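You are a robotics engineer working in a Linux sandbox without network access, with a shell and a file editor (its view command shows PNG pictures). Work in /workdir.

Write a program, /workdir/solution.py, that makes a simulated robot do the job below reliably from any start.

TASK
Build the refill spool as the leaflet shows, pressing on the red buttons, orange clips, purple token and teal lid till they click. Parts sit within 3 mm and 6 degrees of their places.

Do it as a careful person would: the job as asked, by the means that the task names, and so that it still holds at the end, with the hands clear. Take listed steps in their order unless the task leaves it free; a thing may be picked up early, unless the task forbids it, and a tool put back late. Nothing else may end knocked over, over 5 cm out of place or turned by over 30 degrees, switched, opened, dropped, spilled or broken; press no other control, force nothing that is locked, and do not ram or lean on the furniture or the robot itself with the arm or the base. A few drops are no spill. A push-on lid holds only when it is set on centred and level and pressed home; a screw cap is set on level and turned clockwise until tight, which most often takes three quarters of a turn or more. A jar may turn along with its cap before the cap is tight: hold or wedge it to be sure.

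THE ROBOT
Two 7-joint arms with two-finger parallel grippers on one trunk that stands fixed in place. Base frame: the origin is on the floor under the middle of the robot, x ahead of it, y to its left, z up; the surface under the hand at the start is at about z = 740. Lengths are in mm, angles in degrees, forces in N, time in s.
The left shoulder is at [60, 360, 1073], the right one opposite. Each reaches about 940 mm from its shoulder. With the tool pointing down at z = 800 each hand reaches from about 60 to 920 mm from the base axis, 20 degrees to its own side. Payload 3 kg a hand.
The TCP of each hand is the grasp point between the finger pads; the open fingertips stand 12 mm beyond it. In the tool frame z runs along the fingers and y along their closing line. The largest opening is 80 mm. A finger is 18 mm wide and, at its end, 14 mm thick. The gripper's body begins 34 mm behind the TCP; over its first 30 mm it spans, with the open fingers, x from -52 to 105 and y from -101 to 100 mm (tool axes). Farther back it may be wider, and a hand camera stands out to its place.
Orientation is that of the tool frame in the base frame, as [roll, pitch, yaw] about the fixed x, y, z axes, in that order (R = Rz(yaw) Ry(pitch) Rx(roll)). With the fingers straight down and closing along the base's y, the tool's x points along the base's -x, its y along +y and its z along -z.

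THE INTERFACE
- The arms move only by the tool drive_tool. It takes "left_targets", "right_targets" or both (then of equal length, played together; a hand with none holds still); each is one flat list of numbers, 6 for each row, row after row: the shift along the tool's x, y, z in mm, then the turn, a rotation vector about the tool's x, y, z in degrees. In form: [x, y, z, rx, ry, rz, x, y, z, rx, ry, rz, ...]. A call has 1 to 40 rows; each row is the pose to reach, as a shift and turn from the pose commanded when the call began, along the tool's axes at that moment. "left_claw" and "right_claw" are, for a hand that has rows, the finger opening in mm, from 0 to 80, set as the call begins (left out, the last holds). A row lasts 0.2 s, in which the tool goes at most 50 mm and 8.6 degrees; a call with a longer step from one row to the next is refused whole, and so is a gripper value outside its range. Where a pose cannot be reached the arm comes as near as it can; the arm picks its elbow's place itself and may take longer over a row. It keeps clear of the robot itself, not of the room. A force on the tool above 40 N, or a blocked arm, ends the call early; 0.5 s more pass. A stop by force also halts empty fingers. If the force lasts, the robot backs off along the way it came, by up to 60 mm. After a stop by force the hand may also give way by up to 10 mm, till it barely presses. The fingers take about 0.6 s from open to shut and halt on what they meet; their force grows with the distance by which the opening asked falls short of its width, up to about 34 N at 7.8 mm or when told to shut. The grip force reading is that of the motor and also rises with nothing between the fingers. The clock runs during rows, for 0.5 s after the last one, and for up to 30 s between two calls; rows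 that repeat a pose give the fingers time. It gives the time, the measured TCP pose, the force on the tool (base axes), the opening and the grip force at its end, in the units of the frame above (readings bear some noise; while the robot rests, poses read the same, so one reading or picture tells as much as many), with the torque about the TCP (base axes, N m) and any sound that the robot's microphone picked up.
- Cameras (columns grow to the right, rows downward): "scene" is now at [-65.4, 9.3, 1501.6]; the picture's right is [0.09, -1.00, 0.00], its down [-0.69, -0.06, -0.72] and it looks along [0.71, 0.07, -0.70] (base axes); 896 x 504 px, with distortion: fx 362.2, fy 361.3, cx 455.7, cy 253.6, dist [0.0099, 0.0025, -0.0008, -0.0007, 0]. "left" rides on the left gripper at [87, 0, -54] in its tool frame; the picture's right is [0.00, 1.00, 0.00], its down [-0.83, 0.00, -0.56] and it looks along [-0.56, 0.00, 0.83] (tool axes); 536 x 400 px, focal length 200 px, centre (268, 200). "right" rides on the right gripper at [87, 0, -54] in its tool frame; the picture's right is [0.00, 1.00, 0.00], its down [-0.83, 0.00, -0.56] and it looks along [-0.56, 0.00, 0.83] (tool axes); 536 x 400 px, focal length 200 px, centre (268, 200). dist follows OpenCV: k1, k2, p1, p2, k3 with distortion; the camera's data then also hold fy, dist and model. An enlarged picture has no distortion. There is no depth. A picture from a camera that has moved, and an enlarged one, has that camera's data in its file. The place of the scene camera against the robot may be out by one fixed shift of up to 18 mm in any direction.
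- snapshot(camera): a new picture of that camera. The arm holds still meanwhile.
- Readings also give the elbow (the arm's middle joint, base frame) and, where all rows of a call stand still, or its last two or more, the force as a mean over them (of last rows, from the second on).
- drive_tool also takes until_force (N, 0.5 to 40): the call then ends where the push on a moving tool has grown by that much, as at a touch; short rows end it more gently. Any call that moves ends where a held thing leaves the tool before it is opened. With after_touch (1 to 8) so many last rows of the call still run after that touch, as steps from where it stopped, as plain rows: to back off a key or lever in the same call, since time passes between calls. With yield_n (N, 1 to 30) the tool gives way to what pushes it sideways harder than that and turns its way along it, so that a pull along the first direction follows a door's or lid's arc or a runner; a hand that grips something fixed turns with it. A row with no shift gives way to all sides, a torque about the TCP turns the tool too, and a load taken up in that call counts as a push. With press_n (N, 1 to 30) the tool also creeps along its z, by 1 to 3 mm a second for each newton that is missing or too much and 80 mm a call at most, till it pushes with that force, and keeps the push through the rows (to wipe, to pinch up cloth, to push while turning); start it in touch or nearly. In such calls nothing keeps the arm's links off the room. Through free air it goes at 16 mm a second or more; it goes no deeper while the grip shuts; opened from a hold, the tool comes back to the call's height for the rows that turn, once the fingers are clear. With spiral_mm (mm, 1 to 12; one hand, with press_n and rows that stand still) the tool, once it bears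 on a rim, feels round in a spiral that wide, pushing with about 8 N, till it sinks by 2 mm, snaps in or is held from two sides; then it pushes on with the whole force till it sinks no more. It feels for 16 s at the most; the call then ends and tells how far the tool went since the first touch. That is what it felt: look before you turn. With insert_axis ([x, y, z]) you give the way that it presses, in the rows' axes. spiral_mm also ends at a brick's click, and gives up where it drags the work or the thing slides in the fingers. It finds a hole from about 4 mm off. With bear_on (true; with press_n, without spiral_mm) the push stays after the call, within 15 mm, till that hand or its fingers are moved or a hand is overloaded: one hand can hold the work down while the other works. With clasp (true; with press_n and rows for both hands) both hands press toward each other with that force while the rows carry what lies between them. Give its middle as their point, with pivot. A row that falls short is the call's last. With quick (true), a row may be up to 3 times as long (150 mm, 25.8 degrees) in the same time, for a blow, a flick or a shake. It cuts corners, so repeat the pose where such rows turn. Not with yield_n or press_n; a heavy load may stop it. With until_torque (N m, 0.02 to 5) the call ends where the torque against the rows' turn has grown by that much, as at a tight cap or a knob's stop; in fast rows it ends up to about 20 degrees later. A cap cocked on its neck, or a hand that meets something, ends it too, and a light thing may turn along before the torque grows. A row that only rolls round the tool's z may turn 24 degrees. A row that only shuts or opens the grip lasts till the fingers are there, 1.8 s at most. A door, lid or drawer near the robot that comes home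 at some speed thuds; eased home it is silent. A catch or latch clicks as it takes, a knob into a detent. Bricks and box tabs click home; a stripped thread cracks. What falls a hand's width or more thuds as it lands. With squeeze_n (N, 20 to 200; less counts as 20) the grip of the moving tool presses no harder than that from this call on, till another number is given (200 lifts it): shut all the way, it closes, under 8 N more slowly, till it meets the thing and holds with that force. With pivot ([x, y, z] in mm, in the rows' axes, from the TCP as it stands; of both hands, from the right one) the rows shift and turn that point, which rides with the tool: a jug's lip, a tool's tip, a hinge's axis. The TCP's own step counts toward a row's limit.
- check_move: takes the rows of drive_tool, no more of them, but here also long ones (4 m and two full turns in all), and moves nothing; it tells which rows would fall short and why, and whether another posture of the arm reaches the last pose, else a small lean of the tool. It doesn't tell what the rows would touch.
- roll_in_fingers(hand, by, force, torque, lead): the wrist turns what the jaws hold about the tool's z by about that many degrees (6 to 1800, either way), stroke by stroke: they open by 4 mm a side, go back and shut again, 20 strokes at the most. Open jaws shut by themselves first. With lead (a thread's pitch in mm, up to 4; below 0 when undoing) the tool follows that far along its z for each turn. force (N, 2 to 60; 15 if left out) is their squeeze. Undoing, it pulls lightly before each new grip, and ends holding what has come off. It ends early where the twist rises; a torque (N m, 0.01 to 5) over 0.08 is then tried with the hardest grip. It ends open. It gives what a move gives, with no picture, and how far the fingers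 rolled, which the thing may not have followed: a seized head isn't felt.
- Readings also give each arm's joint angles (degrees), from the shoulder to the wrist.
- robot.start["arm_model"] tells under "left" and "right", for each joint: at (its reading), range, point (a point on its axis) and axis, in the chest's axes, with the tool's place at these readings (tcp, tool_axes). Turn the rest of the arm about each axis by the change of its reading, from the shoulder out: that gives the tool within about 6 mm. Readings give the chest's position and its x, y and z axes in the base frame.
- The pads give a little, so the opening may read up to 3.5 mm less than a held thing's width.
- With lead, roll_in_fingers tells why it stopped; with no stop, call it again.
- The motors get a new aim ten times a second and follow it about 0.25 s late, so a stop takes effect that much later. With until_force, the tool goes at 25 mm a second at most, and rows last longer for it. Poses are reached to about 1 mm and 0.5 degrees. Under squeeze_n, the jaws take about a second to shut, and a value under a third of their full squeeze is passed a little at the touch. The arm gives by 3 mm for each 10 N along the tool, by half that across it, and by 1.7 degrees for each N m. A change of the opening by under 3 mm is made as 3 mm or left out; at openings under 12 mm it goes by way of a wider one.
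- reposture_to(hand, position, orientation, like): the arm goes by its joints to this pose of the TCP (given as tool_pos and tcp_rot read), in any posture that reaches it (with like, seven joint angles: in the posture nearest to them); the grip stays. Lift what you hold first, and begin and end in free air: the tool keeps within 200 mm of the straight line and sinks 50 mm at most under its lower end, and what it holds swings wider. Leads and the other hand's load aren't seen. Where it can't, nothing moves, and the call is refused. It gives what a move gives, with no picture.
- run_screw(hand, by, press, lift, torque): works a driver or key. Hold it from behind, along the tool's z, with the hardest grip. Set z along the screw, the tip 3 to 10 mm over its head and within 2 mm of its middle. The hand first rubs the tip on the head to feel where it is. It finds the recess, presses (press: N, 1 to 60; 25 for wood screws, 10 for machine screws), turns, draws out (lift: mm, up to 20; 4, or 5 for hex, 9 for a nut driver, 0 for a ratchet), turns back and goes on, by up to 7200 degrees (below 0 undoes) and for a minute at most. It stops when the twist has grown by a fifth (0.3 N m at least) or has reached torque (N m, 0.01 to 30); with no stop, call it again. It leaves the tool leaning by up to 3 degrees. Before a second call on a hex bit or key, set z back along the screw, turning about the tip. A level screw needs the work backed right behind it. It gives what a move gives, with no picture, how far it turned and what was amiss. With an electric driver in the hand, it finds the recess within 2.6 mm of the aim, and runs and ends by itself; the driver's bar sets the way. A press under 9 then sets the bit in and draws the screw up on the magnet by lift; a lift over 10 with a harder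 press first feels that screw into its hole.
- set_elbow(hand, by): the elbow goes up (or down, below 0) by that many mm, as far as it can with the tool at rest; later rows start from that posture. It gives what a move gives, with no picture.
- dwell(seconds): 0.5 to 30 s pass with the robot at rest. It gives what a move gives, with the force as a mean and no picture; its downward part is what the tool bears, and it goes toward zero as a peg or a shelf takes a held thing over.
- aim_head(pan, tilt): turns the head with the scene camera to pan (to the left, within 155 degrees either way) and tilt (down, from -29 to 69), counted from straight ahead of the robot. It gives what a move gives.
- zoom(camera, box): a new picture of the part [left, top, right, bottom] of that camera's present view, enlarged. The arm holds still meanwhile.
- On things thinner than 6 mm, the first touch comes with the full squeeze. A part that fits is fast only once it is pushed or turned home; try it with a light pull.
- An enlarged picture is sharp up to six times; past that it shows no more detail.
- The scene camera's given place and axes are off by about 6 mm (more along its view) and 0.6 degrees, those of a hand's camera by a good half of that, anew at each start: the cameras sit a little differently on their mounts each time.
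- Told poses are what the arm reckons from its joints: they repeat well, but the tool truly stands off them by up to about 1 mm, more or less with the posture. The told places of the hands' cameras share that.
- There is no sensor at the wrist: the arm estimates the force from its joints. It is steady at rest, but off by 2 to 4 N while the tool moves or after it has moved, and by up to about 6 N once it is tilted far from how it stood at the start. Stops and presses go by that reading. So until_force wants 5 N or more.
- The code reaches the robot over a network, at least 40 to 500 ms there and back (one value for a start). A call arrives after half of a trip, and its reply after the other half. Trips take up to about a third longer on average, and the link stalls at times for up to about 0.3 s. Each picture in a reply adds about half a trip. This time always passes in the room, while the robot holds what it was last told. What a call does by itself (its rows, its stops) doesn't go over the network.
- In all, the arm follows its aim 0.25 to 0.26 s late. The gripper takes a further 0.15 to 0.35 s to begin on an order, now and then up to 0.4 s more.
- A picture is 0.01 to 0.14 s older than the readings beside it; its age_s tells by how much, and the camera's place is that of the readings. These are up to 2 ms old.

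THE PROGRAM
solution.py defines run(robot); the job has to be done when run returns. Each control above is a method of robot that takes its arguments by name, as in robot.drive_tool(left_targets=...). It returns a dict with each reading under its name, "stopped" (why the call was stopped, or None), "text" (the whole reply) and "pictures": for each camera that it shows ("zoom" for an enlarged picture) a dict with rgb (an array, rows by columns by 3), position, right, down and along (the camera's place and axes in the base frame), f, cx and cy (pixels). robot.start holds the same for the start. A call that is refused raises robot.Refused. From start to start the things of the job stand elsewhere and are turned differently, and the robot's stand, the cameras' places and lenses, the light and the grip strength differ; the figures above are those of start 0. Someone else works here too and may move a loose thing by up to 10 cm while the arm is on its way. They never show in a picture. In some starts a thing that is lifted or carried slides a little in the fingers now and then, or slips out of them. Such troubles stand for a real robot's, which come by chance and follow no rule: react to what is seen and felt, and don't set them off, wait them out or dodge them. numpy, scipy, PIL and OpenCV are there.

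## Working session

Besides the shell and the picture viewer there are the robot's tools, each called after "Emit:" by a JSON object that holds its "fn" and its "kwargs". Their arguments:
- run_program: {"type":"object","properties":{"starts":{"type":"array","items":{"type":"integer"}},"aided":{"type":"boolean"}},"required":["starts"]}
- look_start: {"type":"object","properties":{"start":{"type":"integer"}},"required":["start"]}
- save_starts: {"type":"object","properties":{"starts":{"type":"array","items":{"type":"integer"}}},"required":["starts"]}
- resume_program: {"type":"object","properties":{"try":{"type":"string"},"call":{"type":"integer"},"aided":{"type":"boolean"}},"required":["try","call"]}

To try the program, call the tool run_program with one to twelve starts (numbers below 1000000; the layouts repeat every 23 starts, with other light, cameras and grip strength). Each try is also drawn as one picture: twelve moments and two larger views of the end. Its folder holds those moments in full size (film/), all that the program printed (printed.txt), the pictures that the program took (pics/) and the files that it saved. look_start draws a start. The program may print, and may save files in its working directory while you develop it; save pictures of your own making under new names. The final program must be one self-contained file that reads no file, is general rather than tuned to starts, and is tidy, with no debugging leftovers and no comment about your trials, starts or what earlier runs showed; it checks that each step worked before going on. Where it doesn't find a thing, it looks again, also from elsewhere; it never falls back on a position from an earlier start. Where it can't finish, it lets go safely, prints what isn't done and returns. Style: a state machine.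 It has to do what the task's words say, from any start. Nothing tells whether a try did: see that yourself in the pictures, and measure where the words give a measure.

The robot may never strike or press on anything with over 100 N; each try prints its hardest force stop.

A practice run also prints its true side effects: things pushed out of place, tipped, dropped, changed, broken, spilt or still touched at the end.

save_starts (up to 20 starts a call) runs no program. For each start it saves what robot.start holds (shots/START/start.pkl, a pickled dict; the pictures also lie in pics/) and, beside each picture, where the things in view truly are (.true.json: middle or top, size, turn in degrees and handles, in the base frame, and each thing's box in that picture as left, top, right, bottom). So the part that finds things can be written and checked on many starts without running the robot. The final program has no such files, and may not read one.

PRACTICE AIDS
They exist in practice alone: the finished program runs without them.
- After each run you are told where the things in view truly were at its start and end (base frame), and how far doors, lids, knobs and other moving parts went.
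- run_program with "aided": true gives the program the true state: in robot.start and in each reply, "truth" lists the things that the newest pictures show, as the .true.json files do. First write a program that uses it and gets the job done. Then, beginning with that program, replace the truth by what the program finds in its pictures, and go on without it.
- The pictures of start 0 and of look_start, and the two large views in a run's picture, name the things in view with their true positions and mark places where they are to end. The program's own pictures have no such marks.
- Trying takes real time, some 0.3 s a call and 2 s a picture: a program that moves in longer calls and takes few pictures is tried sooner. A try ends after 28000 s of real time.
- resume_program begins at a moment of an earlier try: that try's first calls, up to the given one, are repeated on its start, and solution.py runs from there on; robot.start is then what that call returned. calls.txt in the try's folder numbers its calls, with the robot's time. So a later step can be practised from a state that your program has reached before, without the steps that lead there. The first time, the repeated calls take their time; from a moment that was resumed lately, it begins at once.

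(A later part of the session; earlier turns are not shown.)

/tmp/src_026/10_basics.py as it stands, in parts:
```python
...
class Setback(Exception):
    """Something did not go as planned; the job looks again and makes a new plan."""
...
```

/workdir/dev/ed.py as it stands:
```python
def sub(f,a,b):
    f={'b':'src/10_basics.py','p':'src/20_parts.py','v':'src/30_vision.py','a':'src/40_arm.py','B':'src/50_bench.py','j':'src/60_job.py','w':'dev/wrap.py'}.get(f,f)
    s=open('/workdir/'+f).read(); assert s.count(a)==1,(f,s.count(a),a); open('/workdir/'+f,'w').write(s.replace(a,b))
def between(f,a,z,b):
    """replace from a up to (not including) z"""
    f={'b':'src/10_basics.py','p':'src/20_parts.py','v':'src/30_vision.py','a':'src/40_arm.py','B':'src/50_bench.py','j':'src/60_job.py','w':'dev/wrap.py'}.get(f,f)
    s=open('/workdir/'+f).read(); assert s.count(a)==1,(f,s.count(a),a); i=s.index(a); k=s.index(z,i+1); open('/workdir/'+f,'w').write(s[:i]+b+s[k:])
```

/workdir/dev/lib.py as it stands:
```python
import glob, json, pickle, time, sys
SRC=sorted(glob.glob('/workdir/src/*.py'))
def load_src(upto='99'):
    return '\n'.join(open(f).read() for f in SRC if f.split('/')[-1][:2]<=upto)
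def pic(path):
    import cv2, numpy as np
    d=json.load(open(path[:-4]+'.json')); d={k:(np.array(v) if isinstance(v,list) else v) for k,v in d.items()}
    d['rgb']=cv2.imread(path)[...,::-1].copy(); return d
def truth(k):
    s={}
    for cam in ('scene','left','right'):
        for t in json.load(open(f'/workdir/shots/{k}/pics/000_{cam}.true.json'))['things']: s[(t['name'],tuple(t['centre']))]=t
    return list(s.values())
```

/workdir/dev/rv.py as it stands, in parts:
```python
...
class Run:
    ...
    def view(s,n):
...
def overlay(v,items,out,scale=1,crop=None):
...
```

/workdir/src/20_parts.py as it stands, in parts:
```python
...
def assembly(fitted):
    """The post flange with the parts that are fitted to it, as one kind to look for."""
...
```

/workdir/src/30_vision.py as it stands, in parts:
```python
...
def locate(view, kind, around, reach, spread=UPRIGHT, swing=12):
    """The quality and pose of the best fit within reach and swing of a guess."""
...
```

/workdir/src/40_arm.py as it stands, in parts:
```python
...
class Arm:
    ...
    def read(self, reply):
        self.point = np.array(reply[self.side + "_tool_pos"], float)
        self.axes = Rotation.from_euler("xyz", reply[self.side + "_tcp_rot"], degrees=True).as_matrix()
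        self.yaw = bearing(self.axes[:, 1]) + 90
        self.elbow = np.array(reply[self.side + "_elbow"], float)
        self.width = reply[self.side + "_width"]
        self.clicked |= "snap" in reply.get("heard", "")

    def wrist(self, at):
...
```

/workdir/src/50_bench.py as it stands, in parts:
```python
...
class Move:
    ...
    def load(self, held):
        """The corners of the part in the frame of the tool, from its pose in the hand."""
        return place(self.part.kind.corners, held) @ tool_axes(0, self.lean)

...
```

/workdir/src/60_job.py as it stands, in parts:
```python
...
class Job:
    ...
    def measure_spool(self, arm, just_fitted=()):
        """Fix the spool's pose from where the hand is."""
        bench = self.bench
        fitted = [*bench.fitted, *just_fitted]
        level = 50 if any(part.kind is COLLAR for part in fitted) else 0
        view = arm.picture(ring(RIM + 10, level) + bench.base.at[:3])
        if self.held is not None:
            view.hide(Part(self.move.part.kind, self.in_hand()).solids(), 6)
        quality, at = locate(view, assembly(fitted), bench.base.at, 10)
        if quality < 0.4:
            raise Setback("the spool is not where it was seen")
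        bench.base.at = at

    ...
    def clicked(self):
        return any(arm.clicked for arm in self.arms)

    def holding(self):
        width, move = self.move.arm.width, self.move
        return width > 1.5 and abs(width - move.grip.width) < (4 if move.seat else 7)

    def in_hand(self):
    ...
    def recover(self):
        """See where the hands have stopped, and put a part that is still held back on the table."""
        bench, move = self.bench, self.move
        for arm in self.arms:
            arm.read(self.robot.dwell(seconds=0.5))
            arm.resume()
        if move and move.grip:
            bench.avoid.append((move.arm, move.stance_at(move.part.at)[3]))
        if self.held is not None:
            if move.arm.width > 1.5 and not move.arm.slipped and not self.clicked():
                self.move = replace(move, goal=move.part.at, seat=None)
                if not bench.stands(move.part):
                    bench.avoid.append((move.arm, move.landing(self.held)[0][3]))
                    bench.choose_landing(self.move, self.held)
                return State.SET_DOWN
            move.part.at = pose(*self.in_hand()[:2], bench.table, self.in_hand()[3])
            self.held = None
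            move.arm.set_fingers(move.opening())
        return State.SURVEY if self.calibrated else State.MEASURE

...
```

```bash
cd /workdir && sed -n '598,650p' runs/027_start77/log.txt | grep -v "  orient" | cut -c1-190; echo; sed -n '296,335p' runs/027_start78/log.txt | grep -v "  orient" | cut -c1-230
```

```text
== plan #342 t608 
  plan: State.PICK lock button [590.68 -16.45 740.6    0.  ] left grip(60,0,0) w15 lean 0+0 -> [748.1   75.2  794.6  -36.24] seat=True cost 5.1 
== pick #342 t608 lock button
    #343 t613 l n19 {'left_claw': 31.0} [590.8 -16.4 890.9] yaw59.9 F [ 1.5 -0.2 -2.3] w 31.4 el1302 
    #344 t615 l n5  [591.  -16.2 829.6] yaw60.0 F [ 0.1 -2.9 -0.9] w 31.4 el1274 
    #345 zoom left [223, 161, 312, 227]
  locate: lock button q1.00 [590.44 -15.34 740.6    0.  ] d [-0.24  1.12  0.    0.  ] 
    #346 t617 l n5  [590.2 -15.4 778.1] yaw60.0 F [ 0.5 -1.1 -1.5] w 31.4 el1247 
    #347 zoom left [224, 207, 313, 274]
  refine: lock button q1.00 [590.32 -15.37 740.6    0.     0.     0.  ] d [-0.12 -0.03  0.    0.    0.    0.  ] 
    #348 t619 l n6 {'until_force': 8} [590.8 -15.2 754.9] yaw60.0 F [ 0.4 -0.8 -1.4] w 31.4 el1233 
    #349 t620 l n1 {'left_claw': 0.0} [590.8 -15.2 755.1] yaw60.0 F [ 0.5 -0.7 -1.4] w 14.2 el1233 
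    #350 zoom left [223, 241, 313, 308]
  refine: lock button q0.58 [ -0.22   0.19 -14.21 -60.     0.    -0.59] d [ 0.08  0.19  0.29  0.    0.   -0.59] 
== fit #350 t620 lock button
  route: lift [50. 65. 69. 69. 69. 78. 82. 82. 81.] len 237 of 182 
    #351 t623 l n5  [590.8 -15.6 805.1] yaw60.0 F [ 0.3 -2.3 -2.1] w 14.2 el1262 
    #352 t626 l n12  [748.3  75.6 836.3] yaw24.0 F [ 0.  -1.5 -3. ] w 13.9 el1197 
    #353 zoom left [223, 241, 313, 308]
  stayed: q0.58
  stayed: q0.00
  refine: lock button q0.79 [  0.16   0.23 -16.56 -60.     0.    -0.04] d [ 0.37  0.03 -2.35  0.    0.    0.55] 
    #354 zoom left [132, 130, 404, 333]
  locate: spool q0.37 [711.23  58.74 740.6  -66.08] d [-0.26 -0.34  0.    0.16] 
  SETBACK the spool is not where it was seen
== recover #354 t626 lock button
    #355 t628 r n0 {'seconds': 0.5} [ 379.7 -549.5  999.4] yaw-179.8 F [ 1.1 -0.5 -0.1] w 79.9 el1393 
    #356 t630 r n0 {'seconds': 0.5} [ 379.7 -549.5  999.4] yaw-179.8 F [ 1.1 -0.3  0.2] w 79.9 el1393 
== set_down #356 t630 lock button
  route: lift [81. 82. 82. 78. 69. 69. 69. 65. 48.] len 237 of 182 
    #357 t632 l n4  [748.4  75.6 838.5] yaw24.0 F [-0.7 -1.1 -2.9] w 13.9 el1198 
    #358 t635 l n12  [590.4 -15.1 805.3] yaw59.8 F [ 0.4 -0.2 -0.5] w 13.9 el1262 
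    #359 t637 l n5  [590.2 -14.9 772.4] yaw59.8 F [-0.1 -1.4 -1.5] w 13.9 el1243 
    #360 t639 l n8 {'until_force': 8} [590.2 -14.8 757. ] yaw59.8 F [-1.  -1.5 -0.9] w 13.9 el1234 
    #361 t640 l n1 {'left_claw': 25.0} [590.3 -14.7 757. ] yaw59.8 F [-0.8 -1.5 -1.2] w 25.0 el1233 
    #362 t642 l n5  [590.  -15.3 796.9] yaw59.8 F [ 0.8 -1.6 -2.2] w 25.0 el1257 
== survey #362 t642 lock button
    #363 t644 l n6  [590.3 -15.1 890.7] yaw59.8 F [ 1.3 -1.6 -1.6] w 25.0 el1301 
    #364 t649 l n19  [ 380.9  550.6 1000.3] yaw179.9 F [-0.5 -3.4 -1. ] w 25.0 el1394 
    #365 zoom scene [226, 183, 453, 311]
    #366 zoom scene [428, 188, 664, 321]
  locate: spool q0.67 [711.93  58.62 740.6  -66.42] d [ 0.44 -0.46  0.   -0.19] 
  take_stock: slee(750,516,0) lid(820,-301,-6) cart(864,485,0) toke(696,-291,0) clip(610,-198,75) clip(604,-285,65) butt(591,-15,-0) 
  map_table: 353 tops [400.] 
== plan #366 t649 
  plan: State.PICK lock button [590.8  -15.44 740.6   -0.2 ] left grip(180,0,0) w15 lean 0+0 -> [748.1   75.2  794.6   23.76] seat=True cost 6.4 
== pick #366 t649 lock button
    #367 t654 l n17 {'left_claw': 31.0} [590.5 -16.  890.4] yaw179.8 F [ 0.4 -1.6 -2.8] w 31.0 el1300 
    #368 t656 l n5  [591.2 -15.  829.9] yaw179.9 F [-1.4 -2.5 -0.4] w 31.0 el1272 
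    #369 zoom left [223, 160, 312, 227]
  locate: lock button q1.00 [591.13 -14.23 740.6   -0.2 ] d [0.32 1.21 0.   0.  ] 
    #370 t658 l n5  [591.1 -13.7 777.4] yaw179.8 F [ 0.2 -0.4 -0.9] w 31.0 el1245 
    #371 zoom left [222, 208, 312, 275]

    #165 zoom scene [438, 185, 661, 310]
  locate: spool q0.97 [709.91  41.86 740.3  -72.22] d [ 0.25  0.61  0.   -0.26] 
  take_stock: flan(826,-150,271) coil(780,329,-21) slee(702,489,0) lid(735,-336,-37) cart(925,391,0) butt(599,173,0) butt(656,-90,0) butt(610,-52,0) butt(617,-97,0) toke(665,-151,0) clip(643,-227,105) clip(595,-166,69) 
  map_table: 406 tops [400.] 
== plan #165 t288 
  plan: State.PICK refill coil [780.05 329.49 740.3  -20.73] left grip(150,-31,-54) w30 lean 0+0 -> [709.67  41.25 744.3  -71.96] seat=True cost 3.2 
== pick #165 t288 refill coil
    #166 t292 l n16  [652.4  70.1 912. ] yaw154.0 F [-0.9  0.   0.4] w 79.6 el1308 
    #167 zoom left [184, 124, 351, 249]
  locate: spool q0.97 [709.58  41.18 740.3  -71.94] d [-0.08 -0.07  0.    0.02] 
    #168 t295 l n9 {'left_claw': 46.5} [731.7 290.8 927.8] yaw129.7 F [-0.4 -0.3 -1.1] w 46.7 el1302 
    #169 zoom left [217, 59, 445, 229]
  locate: refill coil q0.58 [779.73 330.78 740.3  -20.59] d [-0.32  1.29  0.    0.15] 
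    #170 t296 l n6  [732.1 291.7 808.9] yaw129.7 F [-0.3 -0.9  1.4] w 46.7 el1251 
    #171 zoom left [196, 69, 536, 323]
  refine: refill coil q0.72 [779.65 331.02 740.3  -20.61   0.     0.  ] d [-0.08  0.24  0.   -0.02  0.    0.  ] 
    #172 t299 l n8 {'until_force': 8} [732.3 290.7 778.1] yaw129.8 F [ 0.2 -0.3 -0.5] w 46.7 el1233 
    #173 t300 l n1 {'left_claw': 0.0} [731.8 290.9 778.3] yaw129.6 F [ 1.1 -1.9  0.6] w 30.0 el1234 
    #174 zoom left [133, 69, 536, 370]
  refine: refill coil q0.64 [  -0.06  -61.96  -38.17 -150.77    0.     -0.17] d [-0.23  0.74 -0.17 -0.58  0.   -0.17] 
== fit #174 t300 refill coil
  route: lift [15. 15. 15. 34. 65. 77. 77. 77. 77.] len 251 of 251 
    #175 t302 l n4  [731.5 290.9 793.1] yaw129.5 F [ 0.   0.2 -4.8] w 30.0 el1243 
    #176 t304 l n17  [714.7 237.9 796.5] yaw118.3 F [ 0.6 -0.7  2.3] w 0.0 el1251 stopped in row 5 (left hand): the force on the tool passed its limit at 40 N (the readings are from after the stop); the commanded pose is now the m
  SETBACK the left hand was stopped: stopped in row 5 (left hand): the force on the tool passed its limit at 40 N (the readings are from after the stop); the commanded pose is now the measured one
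== recover #176 t304 refill coil
    #177 t305 r n0 {'seconds': 0.5} [ 379.9 -550.3  999.9] yaw179.8 F [-0.2  0.2 -1.3] w 80.0 el1390 
    #178 t306 r n0 {'seconds': 0.5} [ 379.9 -550.3  999.8] yaw179.8 F [-0.3  0.2 -1.2] w 80.0 el1390 
== set_down #178 t306 refill coil
  route: lift [18. 18. 18. 17. 15. 15. 15. 15. 15.] len 55 of 55 
    #179 t307 l n3  [714.2 238.7 796.2] yaw118.4 F [-0.1 -0.2  0.3] w 30.0 el1250 
    #180 t309 l n6  [732.3 291.3 796.2] yaw129.3 F [-2.3  0.2 13.3] w 30.2 el1244 
    #181 t310 l n10 {'until_force': 8} [732.  293.1 796.7] yaw129.5 F [ 1.  -0.8 -0.6] w 30.0 el1244 stopped in row 3 (left hand): FORCE; the commanded pose now lies on the row's line, as far along as the tool got
    #182 t311 l n10 {'until_force': 8} [730.8 292.  796.3] yaw129.4 F [-1.2  0.3  0.9] w 30.2 el1245 stopped in row 2 (left hand): FORCE; the commanded pose now lies on the row's line, as far along as the tool got
    #183 t312 l n1 {'left_claw': 40.5} [731.  291.  796.3] yaw129.3 F [-0.8  0.8 -0.4] w 40.1 el1245 
    #184 t314 l n5  [731.1 291.2 836. ] yaw129.4 F [ 0.   0.3 -0.9] w 40.1 el1265 
== survey #184 t314 refill coil
    #185 t316 l n5  [731.5 290.3 890.3] yaw129.4 F [-0.4  0.9  0.5] w 40.1 el1289 
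    #186 t319 l n14  [ 380.7  549.7 1001.8] yaw179.9 F [ 0.9 -0.8 -0.2] w 40.1 el1393 
    #187 zoom scene [263, 177, 471, 294]
```

```bash
cd /workdir && sed -n '335,385p' runs/027_start78/log.txt | grep -v "  orient" | cut -c1-200; cat dev/sb.sh; ls runs/027_start78/pics | sed -n '40,70p'; grep -n "^17[4-9]\|^18[0-3]" runs/027_start78/calls.txt | cut -c1-250
```

```text
    #187 zoom scene [263, 177, 471, 294]
    #188 zoom scene [438, 185, 661, 310]
  locate: spool q0.97 [709.84  41.96 740.3  -72.21] d [ 0.26  0.77  0.   -0.27] 
  take_stock: flan(826,-149,271) slee(701,489,0) lid(735,-336,-36) cart(925,391,0) butt(599,173,0) butt(656,-90,0) butt(610,-52,0) butt(617,-97,0) toke(664,-151,0) clip(643,-227,105) clip(595,-166,69)
  map_table: 404 tops [400.] 
== plan #188 t319 
  plan: State.PICK refill coil [770.7 295.4 740.3 -26.4] left grip(120,-54,-31) w30 lean 0+0 -> [709.58  41.18 744.3  -71.94] seat=True cost 3.7 
== pick #188 t319 refill coil
    #189 t324 l n16  [650.6  70.1 908.3] yaw153.9 F [-0.7 -0.3  0. ] w 40.1 el1304 
    #190 zoom left [184, 128, 351, 253]
  locate: spool q0.97 [709.53  41.37 740.3  -71.93] d [-0.05  0.19  0.    0.01] 
    #191 t327 l n12 {'left_claw': 46.5} [708.6 291.6 928.4] yaw93.5 F [0.8 0.  0.2] w 46.2 el1313 
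    #192 zoom left [217, 58, 444, 228]
  locate: refill coil q0.64 [770.63 297.02 740.3  -26.18] d [-0.07  1.62  0.    0.22] 
    #193 t329 l n6  [708.  292.8 808.3] yaw93.5 F [ 0.2 -1.3 -1. ] w 46.2 el1262 
    #194 zoom left [194, 67, 536, 323]
  refine: refill coil q0.70 [770.89 297.   740.3  -26.1    0.     0.  ] d [ 0.27 -0.03  0.    0.08  0.    0.  ] 
    #195 t331 l n8 {'until_force': 8} [707.7 293.2 778.4] yaw93.5 F [ 1.2 -0.3  2.8] w 46.2 el1245 
    #196 t332 l n1 {'left_claw': 0.0} [707.4 293.2 778.3] yaw94.2 F [-1.1  0.6  2.4] w 29.8 el1246 
    #197 zoom left [136, 73, 536, 372]
  refine: refill coil q0.64 [  -1.06  -62.54  -37.93 -120.54    0.      0.4 ] d [-0.24  0.16  0.07 -0.16  0.    0.4 ] 
== fit #197 t332 refill coil
  route: lift [15. 15. 23. 52. 77. 77. 77. 77. 77.] len 231 of 214 
    #198 t334 l n4  [707.6 293.6 793.4] yaw94.0 F [ 1.1 -0.5 -4.8] w 29.8 el1254 
    #199 t338 l n16  [663.3  84.2 855.1] yaw48.6 F [ 0.8  0.5 -4.2] w 29.8 el1268 
    #200 t340 l n4  [663.2  83.7 838.1] yaw48.6 F [-1.   0.4 -4.4] w 29.8 el1260 
    #201 zoom left [135, 72, 536, 372]
  stayed: q0.63
  stayed: q0.60
    #202 t341 l n4  [663.2  83.7 838.2] yaw48.6 F [-1.2  0.4 -4.4] w 29.8 el1260 
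    #203 t342 l n4  [663.   83.2 831.9] yaw48.6 F [ 0.3 -0.6 -5. ] w 29.8 el1257 
    #204 t346 l n16 {'until_force': 10} [663.2  83.8 802.3] yaw48.6 F [ 0.2 -0.5 -3.3] w 29.8 el1241 
    #205 t347 l n1 {'left_claw': 40.5} [663.5  83.6 802.2] yaw48.6 F [ 0.4 -0.4  2.9] w 41.0 el1241 
    #206 t349 l n5  [663.   83.6 841.4] yaw48.6 F [ 1.4 -0.2 -1.4] w 40.9 el1262 
  fit: proud 20.0 
== press #206 t349 refill coil
    #207 t350 l n4 {'left_claw': 0.0} [663.2  83.6 830.5] yaw48.6 F [ 0.5 -0.5  1.6] w 0.0 el1256 
    #208 t354 l n20 {'until_force': 8} [663.3  83.6 800.2] yaw48.6 F [-0.6 -0.2  2. ] w 0.0 el1240 stopped in row 19 (left hand): FORCE; the commanded pose now lies on the row's line, as far along as 
    #209 t356 l n4 {'until_force': 8} [663.2  83.7 800.2] yaw48.6 F [ 0.3 -0.5  0.4] w 0.0 el1240 stopped in row 4 (left hand): FORCE; the commanded pose now lies on the row's line, as far along as th
    #210 t357 l n5  [663.   83.5 830.1] yaw48.6 F [ 0.   0.5 -1.3] w 0.0 el1256 
== check #210 t357 refill coil
    #211 t359 l n6 {'left_claw': 80.0} [709.5  41.4 918. ] yaw48.5 F [-1.7  0.2 -0.7] w 80.0 el1247 
    #212 zoom left [158, 51, 379, 216]
  locate: spool q0.66 [709.59  41.45 740.3  -71.83] d [0.06 0.07 0.   0.1 ] 
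    #213 zoom left [157, 67, 379, 232]
  refine: refill coil q0.59 [710.    41.89 744.3  -71.95   0.     0.  ] d [ 0.41  0.45  0.   -0.12  0.    0.  ] 
== survey #213 t359 refill coil
    #214 t364 l n21  [ 380.7  550.  1000.3] yaw179.6 F [ 0.  -0.1  0.4] w 80.0 el1393 
    #215 t366 l n0 {'hand': 'left', 'position': [380.0, 550.0, 1000.0], 'orientation': [180, 0, 180], 'like': [-12, -27, -20, 156, -12, 50, -22]} [380.3 549.8 999.9] yaw-179.9 F [0.5 1.3 0.1] w 80.0 e
    #216 zoom scene [263, 177, 471, 294]
#!/bin/bash
# usage: sb.sh run_dir [before] [after] : the log round each setback
f=/workdir/runs/$1/log.txt
sed -e 's/; the commanded pose now lies on the row.s line, as far along as the tool got//' -e 's/stopped in row/stop/' -e "s/'until_force'/uf/" -e "s/'left_claw'/claw/" -e "s/'right_claw'/claw/" -e 's/  */ /g' $f | grep -v "zoom\|take_stock\|map_table\|stance_to_put" | grep -B${2:-8} -A${3:-0} "${P:-SETBACK}" | cut -c1-${W:-200}
077_zoom.png
080_zoom.json
080_zoom.png
083_zoom.json
083_zoom.png
087_zoom.json
087_zoom.png
088_zoom.json
088_zoom.png
096_zoom.json
096_zoom.png
097_zoom.json
097_zoom.png
102_zoom.json
102_zoom.png
103_zoom.json
103_zoom.png
106_zoom.json
106_zoom.png
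108_zoom.json
108_zoom.png
112_zoom.json
112_zoom.png
116_zoom.json
116_zoom.png
117_zoom.json
117_zoom.png
134_zoom.json
134_zoom.png
135_zoom.json
135_zoom.png
174:174 300.6 s zoom
175:175 302.3 s drive_tool
176:176 303.8 s drive_tool
177:177 304.9 s dwell
178:178 306.0 s dwell
179:179 307.3 s drive_tool
180:180 309.1 s drive_tool
181:181 310.3 s drive_tool
182:182 311.4 s drive_tool
183:183 312.4 s drive_tool
```

```bash
cd /workdir && cat dev/wrap.py | head -80; python3 - <<'E'
import pickle
r=pickle.load(open('runs/027_start78/rec.pkl','rb'))
print(type(r), len(r))
for i in (175,176,177,179,180):
    x=r[i] if isinstance(r,(list,dict)) else None
    try:
        print(i, {k:(v if k!='pictures' else '') for k,v in (x[2] if isinstance(x,(tuple,list)) else x).items() if k in('text',)})
    except Exception as e: print(e, type(x))
E
```

```text
# ======================= development only =======================
import pickle as _pk, time as _tm, traceback as _tb, sys as _sys
np.set_printoptions(precision=2, suppress=True, linewidth=200)
_LOG = open("log.txt", "w")
def _log(*a):
    print(*a, file=_LOG, flush=True)

def _strip(r):
    r = dict(r)
    if "pictures" in r:
        r["pictures"] = {k: {a: b for a, b in v.items() if a != "rgb"} for k, v in r["pictures"].items()}
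    return r

class _Recorder:
    def __init__(s, robot):
        s.robot, s.start, s.Refused, s.n, s.t = robot, robot.start, robot.Refused, 0, 0
        s.f = open("rec.pkl", "wb"); _pk.dump(("start", {}, _strip(robot.start)), s.f)
        if _RESUME:
            s.n = _pk.loads(_RESUME)[2]
            for _ in range(s.n): _pk.dump(("start", {}, _strip(robot.start)), s.f)
    def __getattr__(s, name):
        def call(**k):
            r = getattr(s.robot, name)(**k); s.n += 1
            _pk.dump((name, k, _strip(r)), s.f); s.f.flush()
            s.t = r.get("t", s.t)
            if name == "zoom": _log(f"    #{s.n} zoom", k["camera"], k["box"])
            else:
                side = "left" if "left_targets" in k or k.get("hand") == "left" else "right"
                extra = [l for l in r["text"].split("\n") if not l.startswith(("t:", "left", "right", "chest", "head", "stops so"))]
                _log(f"    #{s.n} t{s.t:.0f} {side[0]} n{len(k.get(side + '_targets', [])) // 6}", {a: b for a, b in k.items() if "targets" not in a} or "",
                     np.array(r[side + "_tool_pos"]), "yaw%.1f" % r[side + "_tcp_rot"][2], "F", np.array(r[side + "_contact_force"]), "w", r[side + "_width"], "el%.0f" % r[side + "_elbow"][2], " ".join(extra).replace("the force on the tool changed by as much as was asked", "FORCE")[:330])
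            return r
        return call

def _trace(owner, name, show):
    fn = getattr(owner, name) if isinstance(owner, type) else owner[name]
    def wrapped(*a, **k):
        t = _tm.process_time(); r = fn(*a, **k); msg = show(a, r)
        if msg: _log(f"  {name}:", msg, "(%.1fs)" % (_tm.process_time() - t) if _tm.process_time() - t > 1 else "")
        return r
    setattr(owner, name, wrapped) if isinstance(owner, type) else owner.__setitem__(name, wrapped)

def _fmt_move(m):
    return m and f"{m.part.kind.name} {m.part.at[:4]} {m.arm.side} grip({m.grip.yaw},{m.grip.x:.0f},{m.grip.y:.0f}) w{m.grip.width:.0f} lean {m.lean}{m.pitch:+.0f} -> {m.goal[:4]} seat={m.seat is not None} cost {m.cost:.1f}"
_trace(globals(), "orient", lambda a, r: f"{a[1].name} q{r[0]:.2f} {r[1][:4]}")
_trace(globals(), "locate", lambda a, r: _sys._getframe(2).f_code.co_name not in ("orient", "<listcomp>", "<genexpr>") and f"{a[1].name} q{r[0]:.2f} {r[1][:4]} d {(r[1] - a[2])[:4]}")
_trace(globals(), "refine", lambda a, r: _sys._getframe(2).f_code.co_name not in ("orient", "locate", "<genexpr>", "take_stock", "resting_poses") and f"{a[1].name} q{r[0]:.2f} {r[1]} d {(r[1] - a[2])}")
_trace(globals(), "calibrate", lambda a, r: f"{r[0]} q{r[1]:.2f} {[p.at[:4] for p in dict.fromkeys(p for _, p in a[0])]}")
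_trace(Bench, "take_stock", lambda a, r: " ".join(f"{p.kind.name.split()[-1][:4]}({p.at[0]:.0f},{p.at[1]:.0f},{p.at[3]:.0f})" for p in a[0].loose))
_trace(Bench, "best_site", lambda a, r: f"{r[:4]}")
_trace(Bench, "map_table", lambda a, r: f"{len(a[0].others)} tops {np.unique(a[0].others[:, 3] - a[0].table)}")
_trace(Job, "plan", lambda a, r: f"{r} {_fmt_move(a[0].move)}")
_quality = Match.quality
def _q(m, at):
    q = _quality(m, at)
    if "check_hold" in (_sys._getframe(1).f_code.co_name, _sys._getframe(2).f_code.co_name) and _sys._getframe(1).f_code.co_name != "refine": _log(f"  stayed: q{q:.2f}")
    return q
Match.quality = _q
_trace(Job, "fit", lambda a, r: f"proud {a[0].proud:.1f}")
_trace(Bench, "leads", lambda a, r: f"{np.round(r).tolist()}")
_trace(Bench, "vantages", lambda a, r: f"{r[0].side} {np.round(r[1]).tolist()}")
_trace(Bench, "recognise", lambda a, r: f"at {a[2]} -> " + (f"{r.at} tilt {r.tilt():.0f} mid {r.middle()} q {[round(Match(v, r.kind, r.at, 2).quality(r.at), 2) for v in a[1]]} proud {a[0].seat_of(r)[1]:.1f}" if r else "None"))
_trace(Bench, "route", lambda a, r: f"lift {(r[::3, 2] + a[2][2] - a[0].table).round()} len {norm(np.diff(r[:, :2], axis=0)).sum():.0f} of {norm((r[-1] - r[0])[:2]):.0f}")
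_trace(Job, "feel_table", lambda a, r: f"{a[0].bench.table:.2f}")
def _state(name):
    fn = getattr(Job, name)
    def wrapped(job):
        _log(f"== {name} #{job.robot.n} t{job.robot.t:.0f} {job.move.part.kind.name if job.move else ''}")
        if name in ("survey", "pick", "fit", "search"):
            _pk.dump((name, _freeze(job)), open(f"state_{job.robot.n}.pkl", "wb"))
        try: return fn(job)
        except Setback as e:
            _log("  SETBACK", e); raise
        except Exception:
            _log("  SETBACK EXC", _tb.format_exc()); raise
    setattr(Job, name, wrapped)
def _freeze(job):
    b = job.bench; P = lambda ps: [(p.kind.name, p.at) for p in ps]
<class 'tuple'> 3
'NoneType' object has no attribute 'items' <class 'NoneType'>
'NoneType' object has no attribute 'items' <class 'NoneType'>
'NoneType' object has no attribute 'items' <class 'NoneType'>
'NoneType' object has no attribute 'items' <class 'NoneType'>
'NoneType' object has no attribute 'items' <class 'NoneType'>
```

```bash
cd /workdir && python3 - <<'E'
import pickle
f=open('runs/027_start78/rec.pkl','rb'); R=[]
while True:
    try: R.append(pickle.load(f))
    except EOFError: break
for i in (175,176,177,179,180):
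    t=R[i][2]['text'].split('\n')
    print(i,[l for l in t if not l.startswith(('right','chest','head'))])
E
ls runs/027_start78/film; cat runs/027_start78/printed.txt
```

```text
175 ['t: 302.3', 'left_tool_pos: [731.5, 290.9, 793.1]', 'left_tcp_rot: [179.9, 0.2, 129.5]', 'left_contact_force: [0.0, 0.2, -4.8]', 'left_mean force: [0.2, -0.17, -5.8]', 'left_ft_torque: [-0.3, 0.14, 0.01]', 'left_width: 30.0', 'left_gripper_force: 30.0', 'left_joint angles: [0.7, 44.0, 5.7, 96.6, -6.1, 39.4, -40.9]', 'left_elbow: [338.9, 348.0, 1242.9]', "left joints allow a turn about the tool's z of: [190.0, -190.0]"]
176 ['t: 303.8', 'left_tool_pos: [714.7, 237.9, 796.5]', 'left_tcp_rot: [179.6, 0.3, 118.3]', 'left_contact_force: [0.6, -0.7, 2.3]', 'left_ft_torque: [0.03, 0.1, -0.02]', 'left_width: 0.0', 'left_gripper_force: 22.1', 'left_joint angles: [3.0, 42.5, 8.2, 99.5, -9.0, 38.2, -45.6]', 'left_elbow: [333.1, 333.9, 1251.0]', "left joints allow a turn about the tool's z of: [190.0, -200.0]", 'stops so far: 1, the hardest at 40 N', 'stopped in row 5 (left hand): the force on the tool passed its limit at 40 N (the readings are from after the stop); the commanded pose is now the measured one']
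177 ['t: 304.9', 'left_tool_pos: [714.4, 238.4, 796.4]', 'left_tcp_rot: [179.6, 0.3, 118.4]', 'left_contact_force: [-0.4, -1.5, 2.2]', 'left_mean force: [-0.57, -1.14, 2.23]', 'left_ft_torque: [0.13, 0.0, 0.04]', 'left_width: 30.0', 'left_gripper_force: 0.0', 'left_joint angles: [2.9, 42.4, 8.2, 99.5, -8.9, 38.2, -45.6]', 'left_elbow: [333.1, 333.9, 1251.0]', 'stops so far: 1, the hardest at 40 N']
179 ['t: 307.3', 'left_tool_pos: [714.2, 238.7, 796.2]', 'left_tcp_rot: [-179.9, 0.1, 118.4]', 'left_contact_force: [-0.1, -0.2, 0.3]', 'left_mean force: [-0.15, -0.24, 0.62]', 'left_ft_torque: [0.11, -0.04, 0.01]', 'left_width: 30.0', 'left_gripper_force: 0.0', 'left_joint angles: [2.8, 42.6, 8.3, 99.1, -8.8, 38.9, -45.8]', 'left_elbow: [332.9, 334.9, 1250.1]', "left joints allow a turn about the tool's z of: [190.0, -200.0]", 'stops so far: 1, the hardest at 40 N']
180 ['t: 309.1', 'left_tool_pos: [732.3, 291.3, 796.2]', 'left_tcp_rot: [180.0, 0.0, 129.3]', 'left_contact_force: [-2.3, 0.2, 13.3]', 'left_mean force: [-0.21, -2.33, 6.56]', 'left_ft_torque: [-0.32, 0.03, -0.11]', 'left_width: 30.2', 'left_gripper_force: 1.1', 'left_joint angles: [0.6, 43.9, 5.8, 96.2, -6.2, 40.2, -41.1]', 'left_elbow: [338.0, 349.0, 1244.0]', "left joints allow a turn about the tool's z of: [190.0, -190.0]", 'stops so far: 1, the hardest at 40 N']
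00_0s.png
01_42s.png
02_80s.png
03_113s.png
04_171s.png
05_246s.png
06_346s.png
07_478s.png
08_664s.png
09_782s.png
10_914s.png
11_1049s.png
Setback: the left hand was stopped: stopped in row 5 (left hand): the force on the tool passed its limit at 40 N (the readings are from after the stop); the commanded pose is now the measured one
Setback: a part has slipped out of the left hand
fitted 16 of 16
```

```bash
cd /workdir && cat dev/rv.py dev/st.py; cat dev/chk.py; grep -h "locate: spool" runs/027_start7[0-57-9]/log.txt runs/027_start80/log.txt runs/026*/log.txt | awk '{print $3}' | sort | uniq -c | head -30
```

```text
# helpers to replay views of a run
exec(open('/workdir/dev/lib.py').read())
exec(load_src('55'))
import os, re
np.set_printoptions(precision=2, suppress=True, linewidth=200)
KINDS={k.name:k for k in LARGEST_FIRST}
class Run:
    def __init__(s, d):
        s.d=glob.glob(f'/workdir/runs/{d}*')[0] if not os.path.isdir(d) else d
        s.rec=[]; f=open(s.d+'/rec.pkl','rb')
        while True:
            try: s.rec.append(pickle.load(f))
            except Exception: break
        files=sorted(glob.glob(s.d+'/pics/*_zoom.png'),key=lambda p:int(os.path.basename(p).split('_')[0]))
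        zs=[i for i,r in enumerate(s.rec) if r[0]=='zoom']
        s.files=dict(zip(zs,files[len(files)-len(zs):]))
        s.states={int(re.findall(r'state_(\d+)',p)[0]):p for p in glob.glob(s.d+'/state_*.pkl')}
    def state(s,n):
        ks=[k for k in s.states if k<=n] or [min(s.states)]
        return pickle.load(open(s.states[max(ks)],'rb'))[1]
    def tool(s,n,side):
        for i in range(n,-1,-1):
            r=s.rec[i][2]
            if side+'_tool_pos' in r:
                return np.array(r[side+'_tool_pos'],float), Rotation.from_euler('xyz',r[side+'_tcp_rot'],degrees=True).as_matrix(), r[side+'_width']
    def view(s,n):
        cam=s.rec[n][1]['camera']; st=s.state(n); p=pic(s.files[n])
        if cam=='scene':
            n0=n if n+1<len(s.rec) and s.rec[n+1][0]=='zoom' and s.rec[n+1][1]['camera']=='scene' else n-1
            return mosaic([pic(s.files[n0]),pic(s.files[n0+1])],st['scene'])
        point,axes,w=s.tool(n,cam)
        v=View(p,st['arms'][cam=='right'][0])
        v.hide([f@axes.T+point for f in finger_points(w)],4)
        return v
def overlay(v,items,out,scale=1,crop=None):
    im=np.clip(v.rgb,0,255).astype(np.uint8).copy()
    im[v.clear==0]=(im[v.clear==0]*0.7+(0,50,0)).astype(np.uint8)
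    im=cv2.resize(im,None,fx=scale,fy=scale,interpolation=cv2.INTER_CUBIC)
    for kind,at in items:
        pts,nor,t=edges(v,kind,at); m=Match(v,kind,at,2); near=m.good.copy(); near[near]=abs(m.misses(at))<max(1,0.4*v.pixels_per_mm(at[:3]))
        for p,g in zip(v.project(place(pts,at)),near):
            cv2.circle(im,tuple(np.round((p+.5)*scale*16-8).astype(int)),24,(0,255,0) if g else (255,255,0),-1,cv2.LINE_AA,4)
    if crop is not None: im=im[crop[1]*scale:crop[3]*scale,crop[0]*scale:crop[2]*scale]
    if out: cv2.imwrite(out,im[...,::-1])
    return im
def side_by_side(ims,out,cols=2):
    h=max(i.shape[0] for i in ims); w=max(i.shape[1] for i in ims)
    ims=[np.pad(i,((0,h-i.shape[0]),(0,w-i.shape[1]),(0,0))) for i in ims]
    ims+= [np.zeros_like(ims[0])]*(-len(ims)%cols)
    cv2.imwrite(out,np.vstack([np.hstack(ims[i:i+cols]) for i in range(0,len(ims),cols)])[...,::-1])
def fits_in_log(R,name):
    """(call, pose, state) of the hand-camera fits of a kind in a run's log"""
    L=open(R.d+'/log.txt').read().split('\n'); out=[]; state=''
    for i,l in enumerate(L):
        if l.startswith('=='): state=l.split()[1]
        m=re.match(r'\s+#(\d+) zoom (left|right)',L[i-1])
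        if m and re.match(r'\s+(locate|refine): '+name,l):
            a,d=[np.array(x.split(),float) for x in re.findall(r'\[([^\]]*)\]',l)[:2]]
            out.append((int(m.group(1)),np.r_[a,0,0][:6],np.r_[d,0,0][:6],state))
    return out
def soft(v,k,at):
    m=Match(v,k,at,0.8*v.pixels_per_mm(at[:3])); s=np.zeros(len(m.good)); s[m.good]=np.exp(-0.5*(m.misses(at)/max(0.6,0.25*v.pixels_per_mm(at[:3])))**2)
    return share(s,m.clear)
def fit_params(K,p,steps,cases,rounds=3):
    p=list(p)
    def score(p):
        k=K(*p); return np.mean([soft(v,k,refine([v],k,at,1,sp)[1]) for v,at,sp in cases])
    best=score(p); print('start',best)
    for r in range(rounds):
        for i,s in enumerate(steps):
            for sg in (1,-1):
                while s:
                    q=list(p); q[i]+=sg*s/2**r; sc=score(q)
                    if sc>best+1e-4: best,p=sc,q
                    else: break
        print(best,np.array(p))
    return p
# load a job from a state file:  job=load(run,call)
exec(open('/workdir/dev/rv.py').read()); exec(open('/workdir/src/60_job.py').read())
_w=open('/workdir/dev/wrap.py').read(); exec(_w[_w.index('def _thaw'):_w.index('for _s in State')]); exec(_w[_w.index('def _fmt_move'):_w.index('_trace(globals(), "orient"')])
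class _R: pass
def load(run,call,name=None):
    R=Run(run); r=_R(); r.start=R.rec[0][2]; job=Job(r); _thaw(job,R.state(call)); return job
import sys,re,glob,numpy as np
for d in sys.argv[1:]:
  for f in sorted(glob.glob(f'/workdir/runs/{d}*/log.txt')):
    st=''; out=[]
    for l in open(f):
        if l.startswith('=='): st=l.split()[1]
        m=re.match(r'\s+refine: (.*) q([\d.]+) \[(.*)\] d \[(.*)\]',l)
        if m and st=='check':
            dd=np.array(m.group(4).split(),float); n=m.group(1).split()[-1][:4]
            out.append(f" | {n} {float(m.group(2))*100:.0f} {np.hypot(dd[0],dd[1]):.1f}"+(f",{dd[3]:.1f}" if n in('stav','coil','flan','clip') else ''))
    print(f.split('/')[-2][4:],''.join(out))
      2 q0.31
      1 q0.32
      1 q0.35
      2 q0.37
      1 q0.48
      1 q0.49
      1 q0.52
      1 q0.53
      1 q0.57
      1 q0.58
      3 q0.59
      4 q0.60
      2 q0.61
      5 q0.62
      5 q0.63
     12 q0.64
     10 q0.65
      9 q0.66
     18 q0.67
     11 q0.68
     19 q0.69
     15 q0.70
     15 q0.71
     17 q0.72
     19 q0.73
     12 q0.74
     20 q0.75
     10 q0.76
     10 q0.77
      9 q0.78
```

View /workdir/runs/027_start77/pics/354_zoom.png

```text
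The path /workdir/runs/027_start77/pics/354_zoom.png does not exist. Please provide a valid path.
```

```bash
cd /workdir && grep -B3 "locate: spool q0.[345]" runs/027_start7[0-57-9]/log.txt runs/027_start80/log.txt runs/026*/log.txt | grep "locate: spool q0.[345]\|zoom" | cut -c1-150; python3 - <<'E'
exec(open('dev/st.py').read())
R=Run('027_start77'); job=load('027_start77',354); v=R.view(354); b=job.bench
k=assembly(b.fitted)
q,at=locate(v,k,b.base.at,10); print(q,at)
overlay(v,[(k,at)],'/tmp/o.png',1); print(v.rgb.shape)
E
```

```text
runs/027_start74/log.txt-    #205 zoom right [185, 127, 352, 251]
runs/027_start74/log.txt:  locate: spool q0.49 [707.38  89.65 740.3  -96.41] d [ 2.06 -1.09  0.   -0.3 ] 
runs/027_start77/log.txt-    #221 zoom right [186, 126, 352, 251]
runs/027_start77/log.txt:  locate: spool q0.52 [711.45  60.64 740.6  -65.28] d [-0.03 -1.15  0.    0.21] 
runs/027_start77/log.txt-    #323 zoom left [132, 129, 404, 332]
runs/027_start77/log.txt:  locate: spool q0.58 [711.67  58.85 740.6  -66.34] d [ 0.32  1.04  0.   -0.01] 
runs/027_start77/log.txt-    #354 zoom left [132, 130, 404, 333]
runs/027_start77/log.txt:  locate: spool q0.37 [711.23  58.74 740.6  -66.08] d [-0.26 -0.34  0.    0.16] 
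runs/027_start78/log.txt-    #609 zoom right [145, 176, 390, 359]
runs/027_start78/log.txt:  locate: spool q0.59 [707.8   46.1  740.3  -74.45] d [ 0.21  0.72  0.   -0.11] 
runs/027_start79/log.txt-    #365 zoom left [131, 129, 404, 333]
runs/027_start79/log.txt:  locate: spool q0.53 [701.07  57.11 740.5  -57.79] d [-0.79  1.13  0.    0.3 ] 
runs/026_start54/log.txt-    #357 zoom left [141, 100, 396, 290]
runs/026_start54/log.txt-    #358 zoom left [161, 157, 302, 263]
runs/026_start54/log.txt:  locate: spool q0.31 [712.44  62.08 740.8  -66.37] d [-0.06  0.1   0.   -0.04] 
runs/026_start54/log.txt-    #360 zoom left [142, 99, 396, 289]
runs/026_start54/log.txt-    #361 zoom left [111, 48, 335, 216]
runs/026_start54/log.txt:  locate: spool q0.59 [712.44  62.08 740.8  -66.36] d [-0.06  0.1   0.   -0.03] 
runs/026_start54/log.txt-    #420 zoom right [184, 127, 351, 251]
runs/026_start54/log.txt:  locate: spool q0.59 [711.97  60.48 740.8  -65.77] d [-0.68 -0.71  0.    0.66] 
runs/026_start54/log.txt-    #436 zoom scene [253, 188, 454, 300]
runs/026_start54/log.txt-    #437 zoom scene [431, 192, 639, 309]
runs/026_start54/log.txt:  locate: spool q0.31 [712.25  61.81 740.8  -63.65] d [0.28 1.33 0.   2.12] 
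runs/026_start54/log.txt-    #439 zoom left [134, 96, 404, 298]
runs/026_start54/log.txt-    #440 zoom left [146, 102, 315, 228]
runs/026_start54/log.txt:  locate: spool q0.37 [713.38  61.42 740.8  -66.37] d [ 1.41  0.94  0.   -0.6 ] 
runs/026_start54/log.txt-    #442 zoom left [130, 91, 403, 295]
runs/026_start54/log.txt-    #443 zoom left [171, 50, 378, 204]
runs/026_start54/log.txt:  locate: spool q0.32 [713.12  61.8  740.8  -65.86] d [ 1.15  1.32  0.   -0.09] 
runs/026_start54/log.txt-    #445 zoom left [132, 91, 406, 295]
runs/026_start54/log.txt-    #446 zoom left [226, 115, 385, 233]
runs/026_start54/log.txt:  locate: spool q0.35 [713.1   61.68 740.8  -66.05] d [ 1.13  1.2   0.   -0.28] 
runs/026_start54/log.txt-    #476 zoom left [184, 127, 351, 252]
runs/026_start54/log.txt:  locate: spool q0.48 [712.68  61.66 740.8  -66.2 ] d [ 0.71  1.18  0.   -0.43] 
runs/026_start54/log.txt-    #628 zoom right [223, 167, 312, 233]
runs/026_start54/log.txt-    #629 zoom right [103, 177, 276, 307]
runs/026_start54/log.txt:  locate: spool q0.57 [712.4   60.27 740.8  -65.56] d [ 0.15 -0.63  0.   -0.05] 
0.372 [711.23  58.74 740.6  -66.08   0.     0.  ]
(400, 536, 3)
```

View /tmp/o.png

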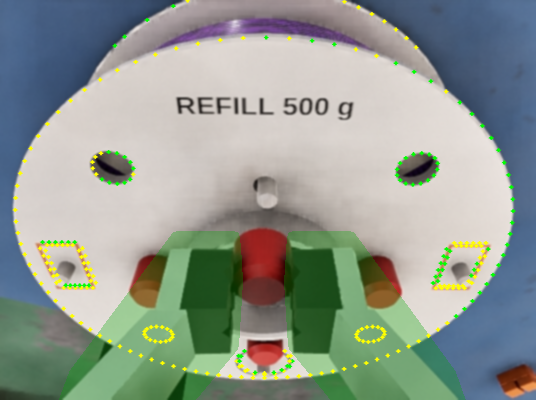

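```bash
cd /workdir && python3 - <<'E'
exec(open('dev/ed.py').read())
sub('j','''        if quality < 0.4:
            raise Setback("the spool is not where it was seen")''','''        if quality < 0.3:
            raise Setback("the spool is not where it was seen")''')
sub('a','''        self.width = reply[self.side + "_width"]
''','''        self.width = reply[self.side + "_width"]
        self.grips = self.width > 1.5 and reply[self.side + "_gripper_force"] > 5
''')
sub('j','''        width, move = self.move.arm.width, self.move
        return width > 1.5 and abs(width - move.grip.width) < (4 if move.seat else 7)
''','''        arm, move = self.move.arm, self.move
        return arm.grips and abs(arm.width - move.grip.width) < (4 if move.seat else 7)
''')
sub('j','''            if move.arm.width > 1.5 and not move.arm.slipped and not self.clicked():''','''            if move.arm.grips and not move.arm.slipped and not self.clicked():''')
E
python3 - <<'E'
# grip force readings while holding, by kind
import pickle,glob,re,collections,numpy as np
out=collections.defaultdict(list)
for d in sorted(glob.glob('/workdir/runs/02[4-7]_*')):
    f=open(d+'/rec.pkl','rb'); R=[]
    while True:
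        try: R.append(pickle.load(f))
        except Exception: break
    shut={'left':False,'right':False}
    for i,(n,k,r) in enumerate(R):
        for s in shut:
            if s+'_claw' in k: shut[s]=k[s+'_claw']==0
            if shut[s] and s+'_width' in r and r[s+'_width']>1.5:
                out[d[-11:]].append((r[s+'_gripper_force'],i,r[s+'_width'],n))
for d,v in out.items():
    v.sort(); print(d,len(v),v[:3],v[len(v)//2][0])
E
```

```text
024_start30 12 [(30.5, 52, 14.0, 'drive_tool'), (30.5, 53, 14.0, 'drive_tool'), (30.5, 86, 15.6, 'drive_tool')] 31.1
024_start31 296 [(40.3, 82, 5.8, 'drive_tool'), (40.3, 103, 15.6, 'drive_tool'), (40.3, 285, 15.4, 'drive_tool')] 41.0
024_start32 199 [(27.2, 1041, 23.7, 'drive_tool'), (27.3, 463, 14.1, 'drive_tool'), (27.4, 68, 15.5, 'drive_tool')] 28.0
024_start33 148 [(28.2, 51, 14.3, 'drive_tool'), (28.2, 157, 15.4, 'drive_tool'), (28.2, 164, 15.4, 'drive_tool')] 29.0
025_start34 183 [(38.2, 94, 54.7, 'drive_tool'), (38.2, 120, 15.5, 'drive_tool'), (38.2, 858, 23.6, 'drive_tool')] 38.9
025_start48 59 [(36.2, 271, 15.6, 'drive_tool'), (36.3, 166, 54.4, 'drive_tool'), (36.4, 296, 30.0, 'drive_tool')] 37.0
025_start50 227 [(30.3, 359, 30.0, 'drive_tool'), (30.3, 415, 57.1, 'drive_tool'), (30.4, 83, 6.0, 'drive_tool')] 31.0
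025_start51 65 [(30.2, 138, 15.6, 'drive_tool'), (30.4, 289, 14.0, 'drive_tool'), (30.5, 184, 30.0, 'drive_tool')] 31.0
026_start52 148 [(30.1, 184, 30.0, 'drive_tool'), (30.4, 267, 57.2, 'drive_tool'), (30.4, 455, 13.0, 'drive_tool')] 31.0
026_start53 32 [(32.5, 53, 14.0, 'drive_tool'), (32.6, 85, 15.7, 'drive_tool'), (32.6, 164, 15.7, 'drive_tool')] 33.1
026_start54 148 [(40.0, 182, 45.6, 'drive_tool'), (40.2, 458, 57.4, 'drive_tool'), (40.3, 149, 15.6, 'drive_tool')] 41.0
026_start55 24 [(37.4, 145, 54.8, 'drive_tool'), (37.6, 99, 54.8, 'drive_tool'), (37.6, 142, 54.8, 'drive_tool')] 38.0
027_start69 151 [(34.1, 391, 13.9, 'drive_tool'), (34.2, 280, 14.2, 'drive_tool'), (34.3, 78, 14.2, 'drive_tool')] 35.0
027_start70 149 [(29.1, 586, 23.5, 'drive_tool'), (29.2, 50, 14.0, 'drive_tool'), (29.2, 232, 57.0, 'drive_tool')] 30.0
027_start71 135 [(30.3, 474, 23.5, 'drive_tool'), (30.4, 51, 14.0, 'drive_tool'), (30.4, 234, 14.0, 'drive_tool')] 31.0
027_start72 152 [(24.2, 67, 15.8, 'drive_tool'), (24.3, 145, 15.8, 'drive_tool'), (24.3, 199, 57.3, 'drive_tool')] 25.0
027_start73 139 [(22.1, 180, 15.8, 'drive_tool'), (22.2, 155, 15.5, 'drive_tool'), (22.2, 323, 14.0, 'drive_tool')] 23.0
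027_start74 145 [(0.6, 52, 14.7, 'drive_tool'), (1.0, 53, 14.7, 'drive_tool'), (1.2, 54, 14.9, 'drive_tool')] 29.0
027_start75 142 [(31.4, 296, 14.1, 'drive_tool'), (31.4, 367, 14.1, 'drive_tool'), (31.4, 472, 54.0, 'drive_tool')] 31.9
027_start77 158 [(26.1, 359, 13.9, 'drive_tool'), (26.2, 376, 14.2, 'drive_tool'), (26.4, 264, 13.9, 'drive_tool')] 26.9
027_start78 159 [(0.0, 177, 30.0, 'dwell'), (0.0, 178, 30.0, 'dwell'), (0.0, 179, 30.0, 'drive_tool')] 29.9
027_start79 144 [(33.7, 397, 55.0, 'drive_tool'), (34.1, 420, 12.8, 'drive_tool'), (34.2, 394, 55.0, 'drive_tool')] 35.0
027_start80 134 [(43.2, 196, 57.0, 'drive_tool'), (43.3, 193, 57.0, 'drive_tool'), (43.3, 195, 57.0, 'drive_tool')] 44.0
```

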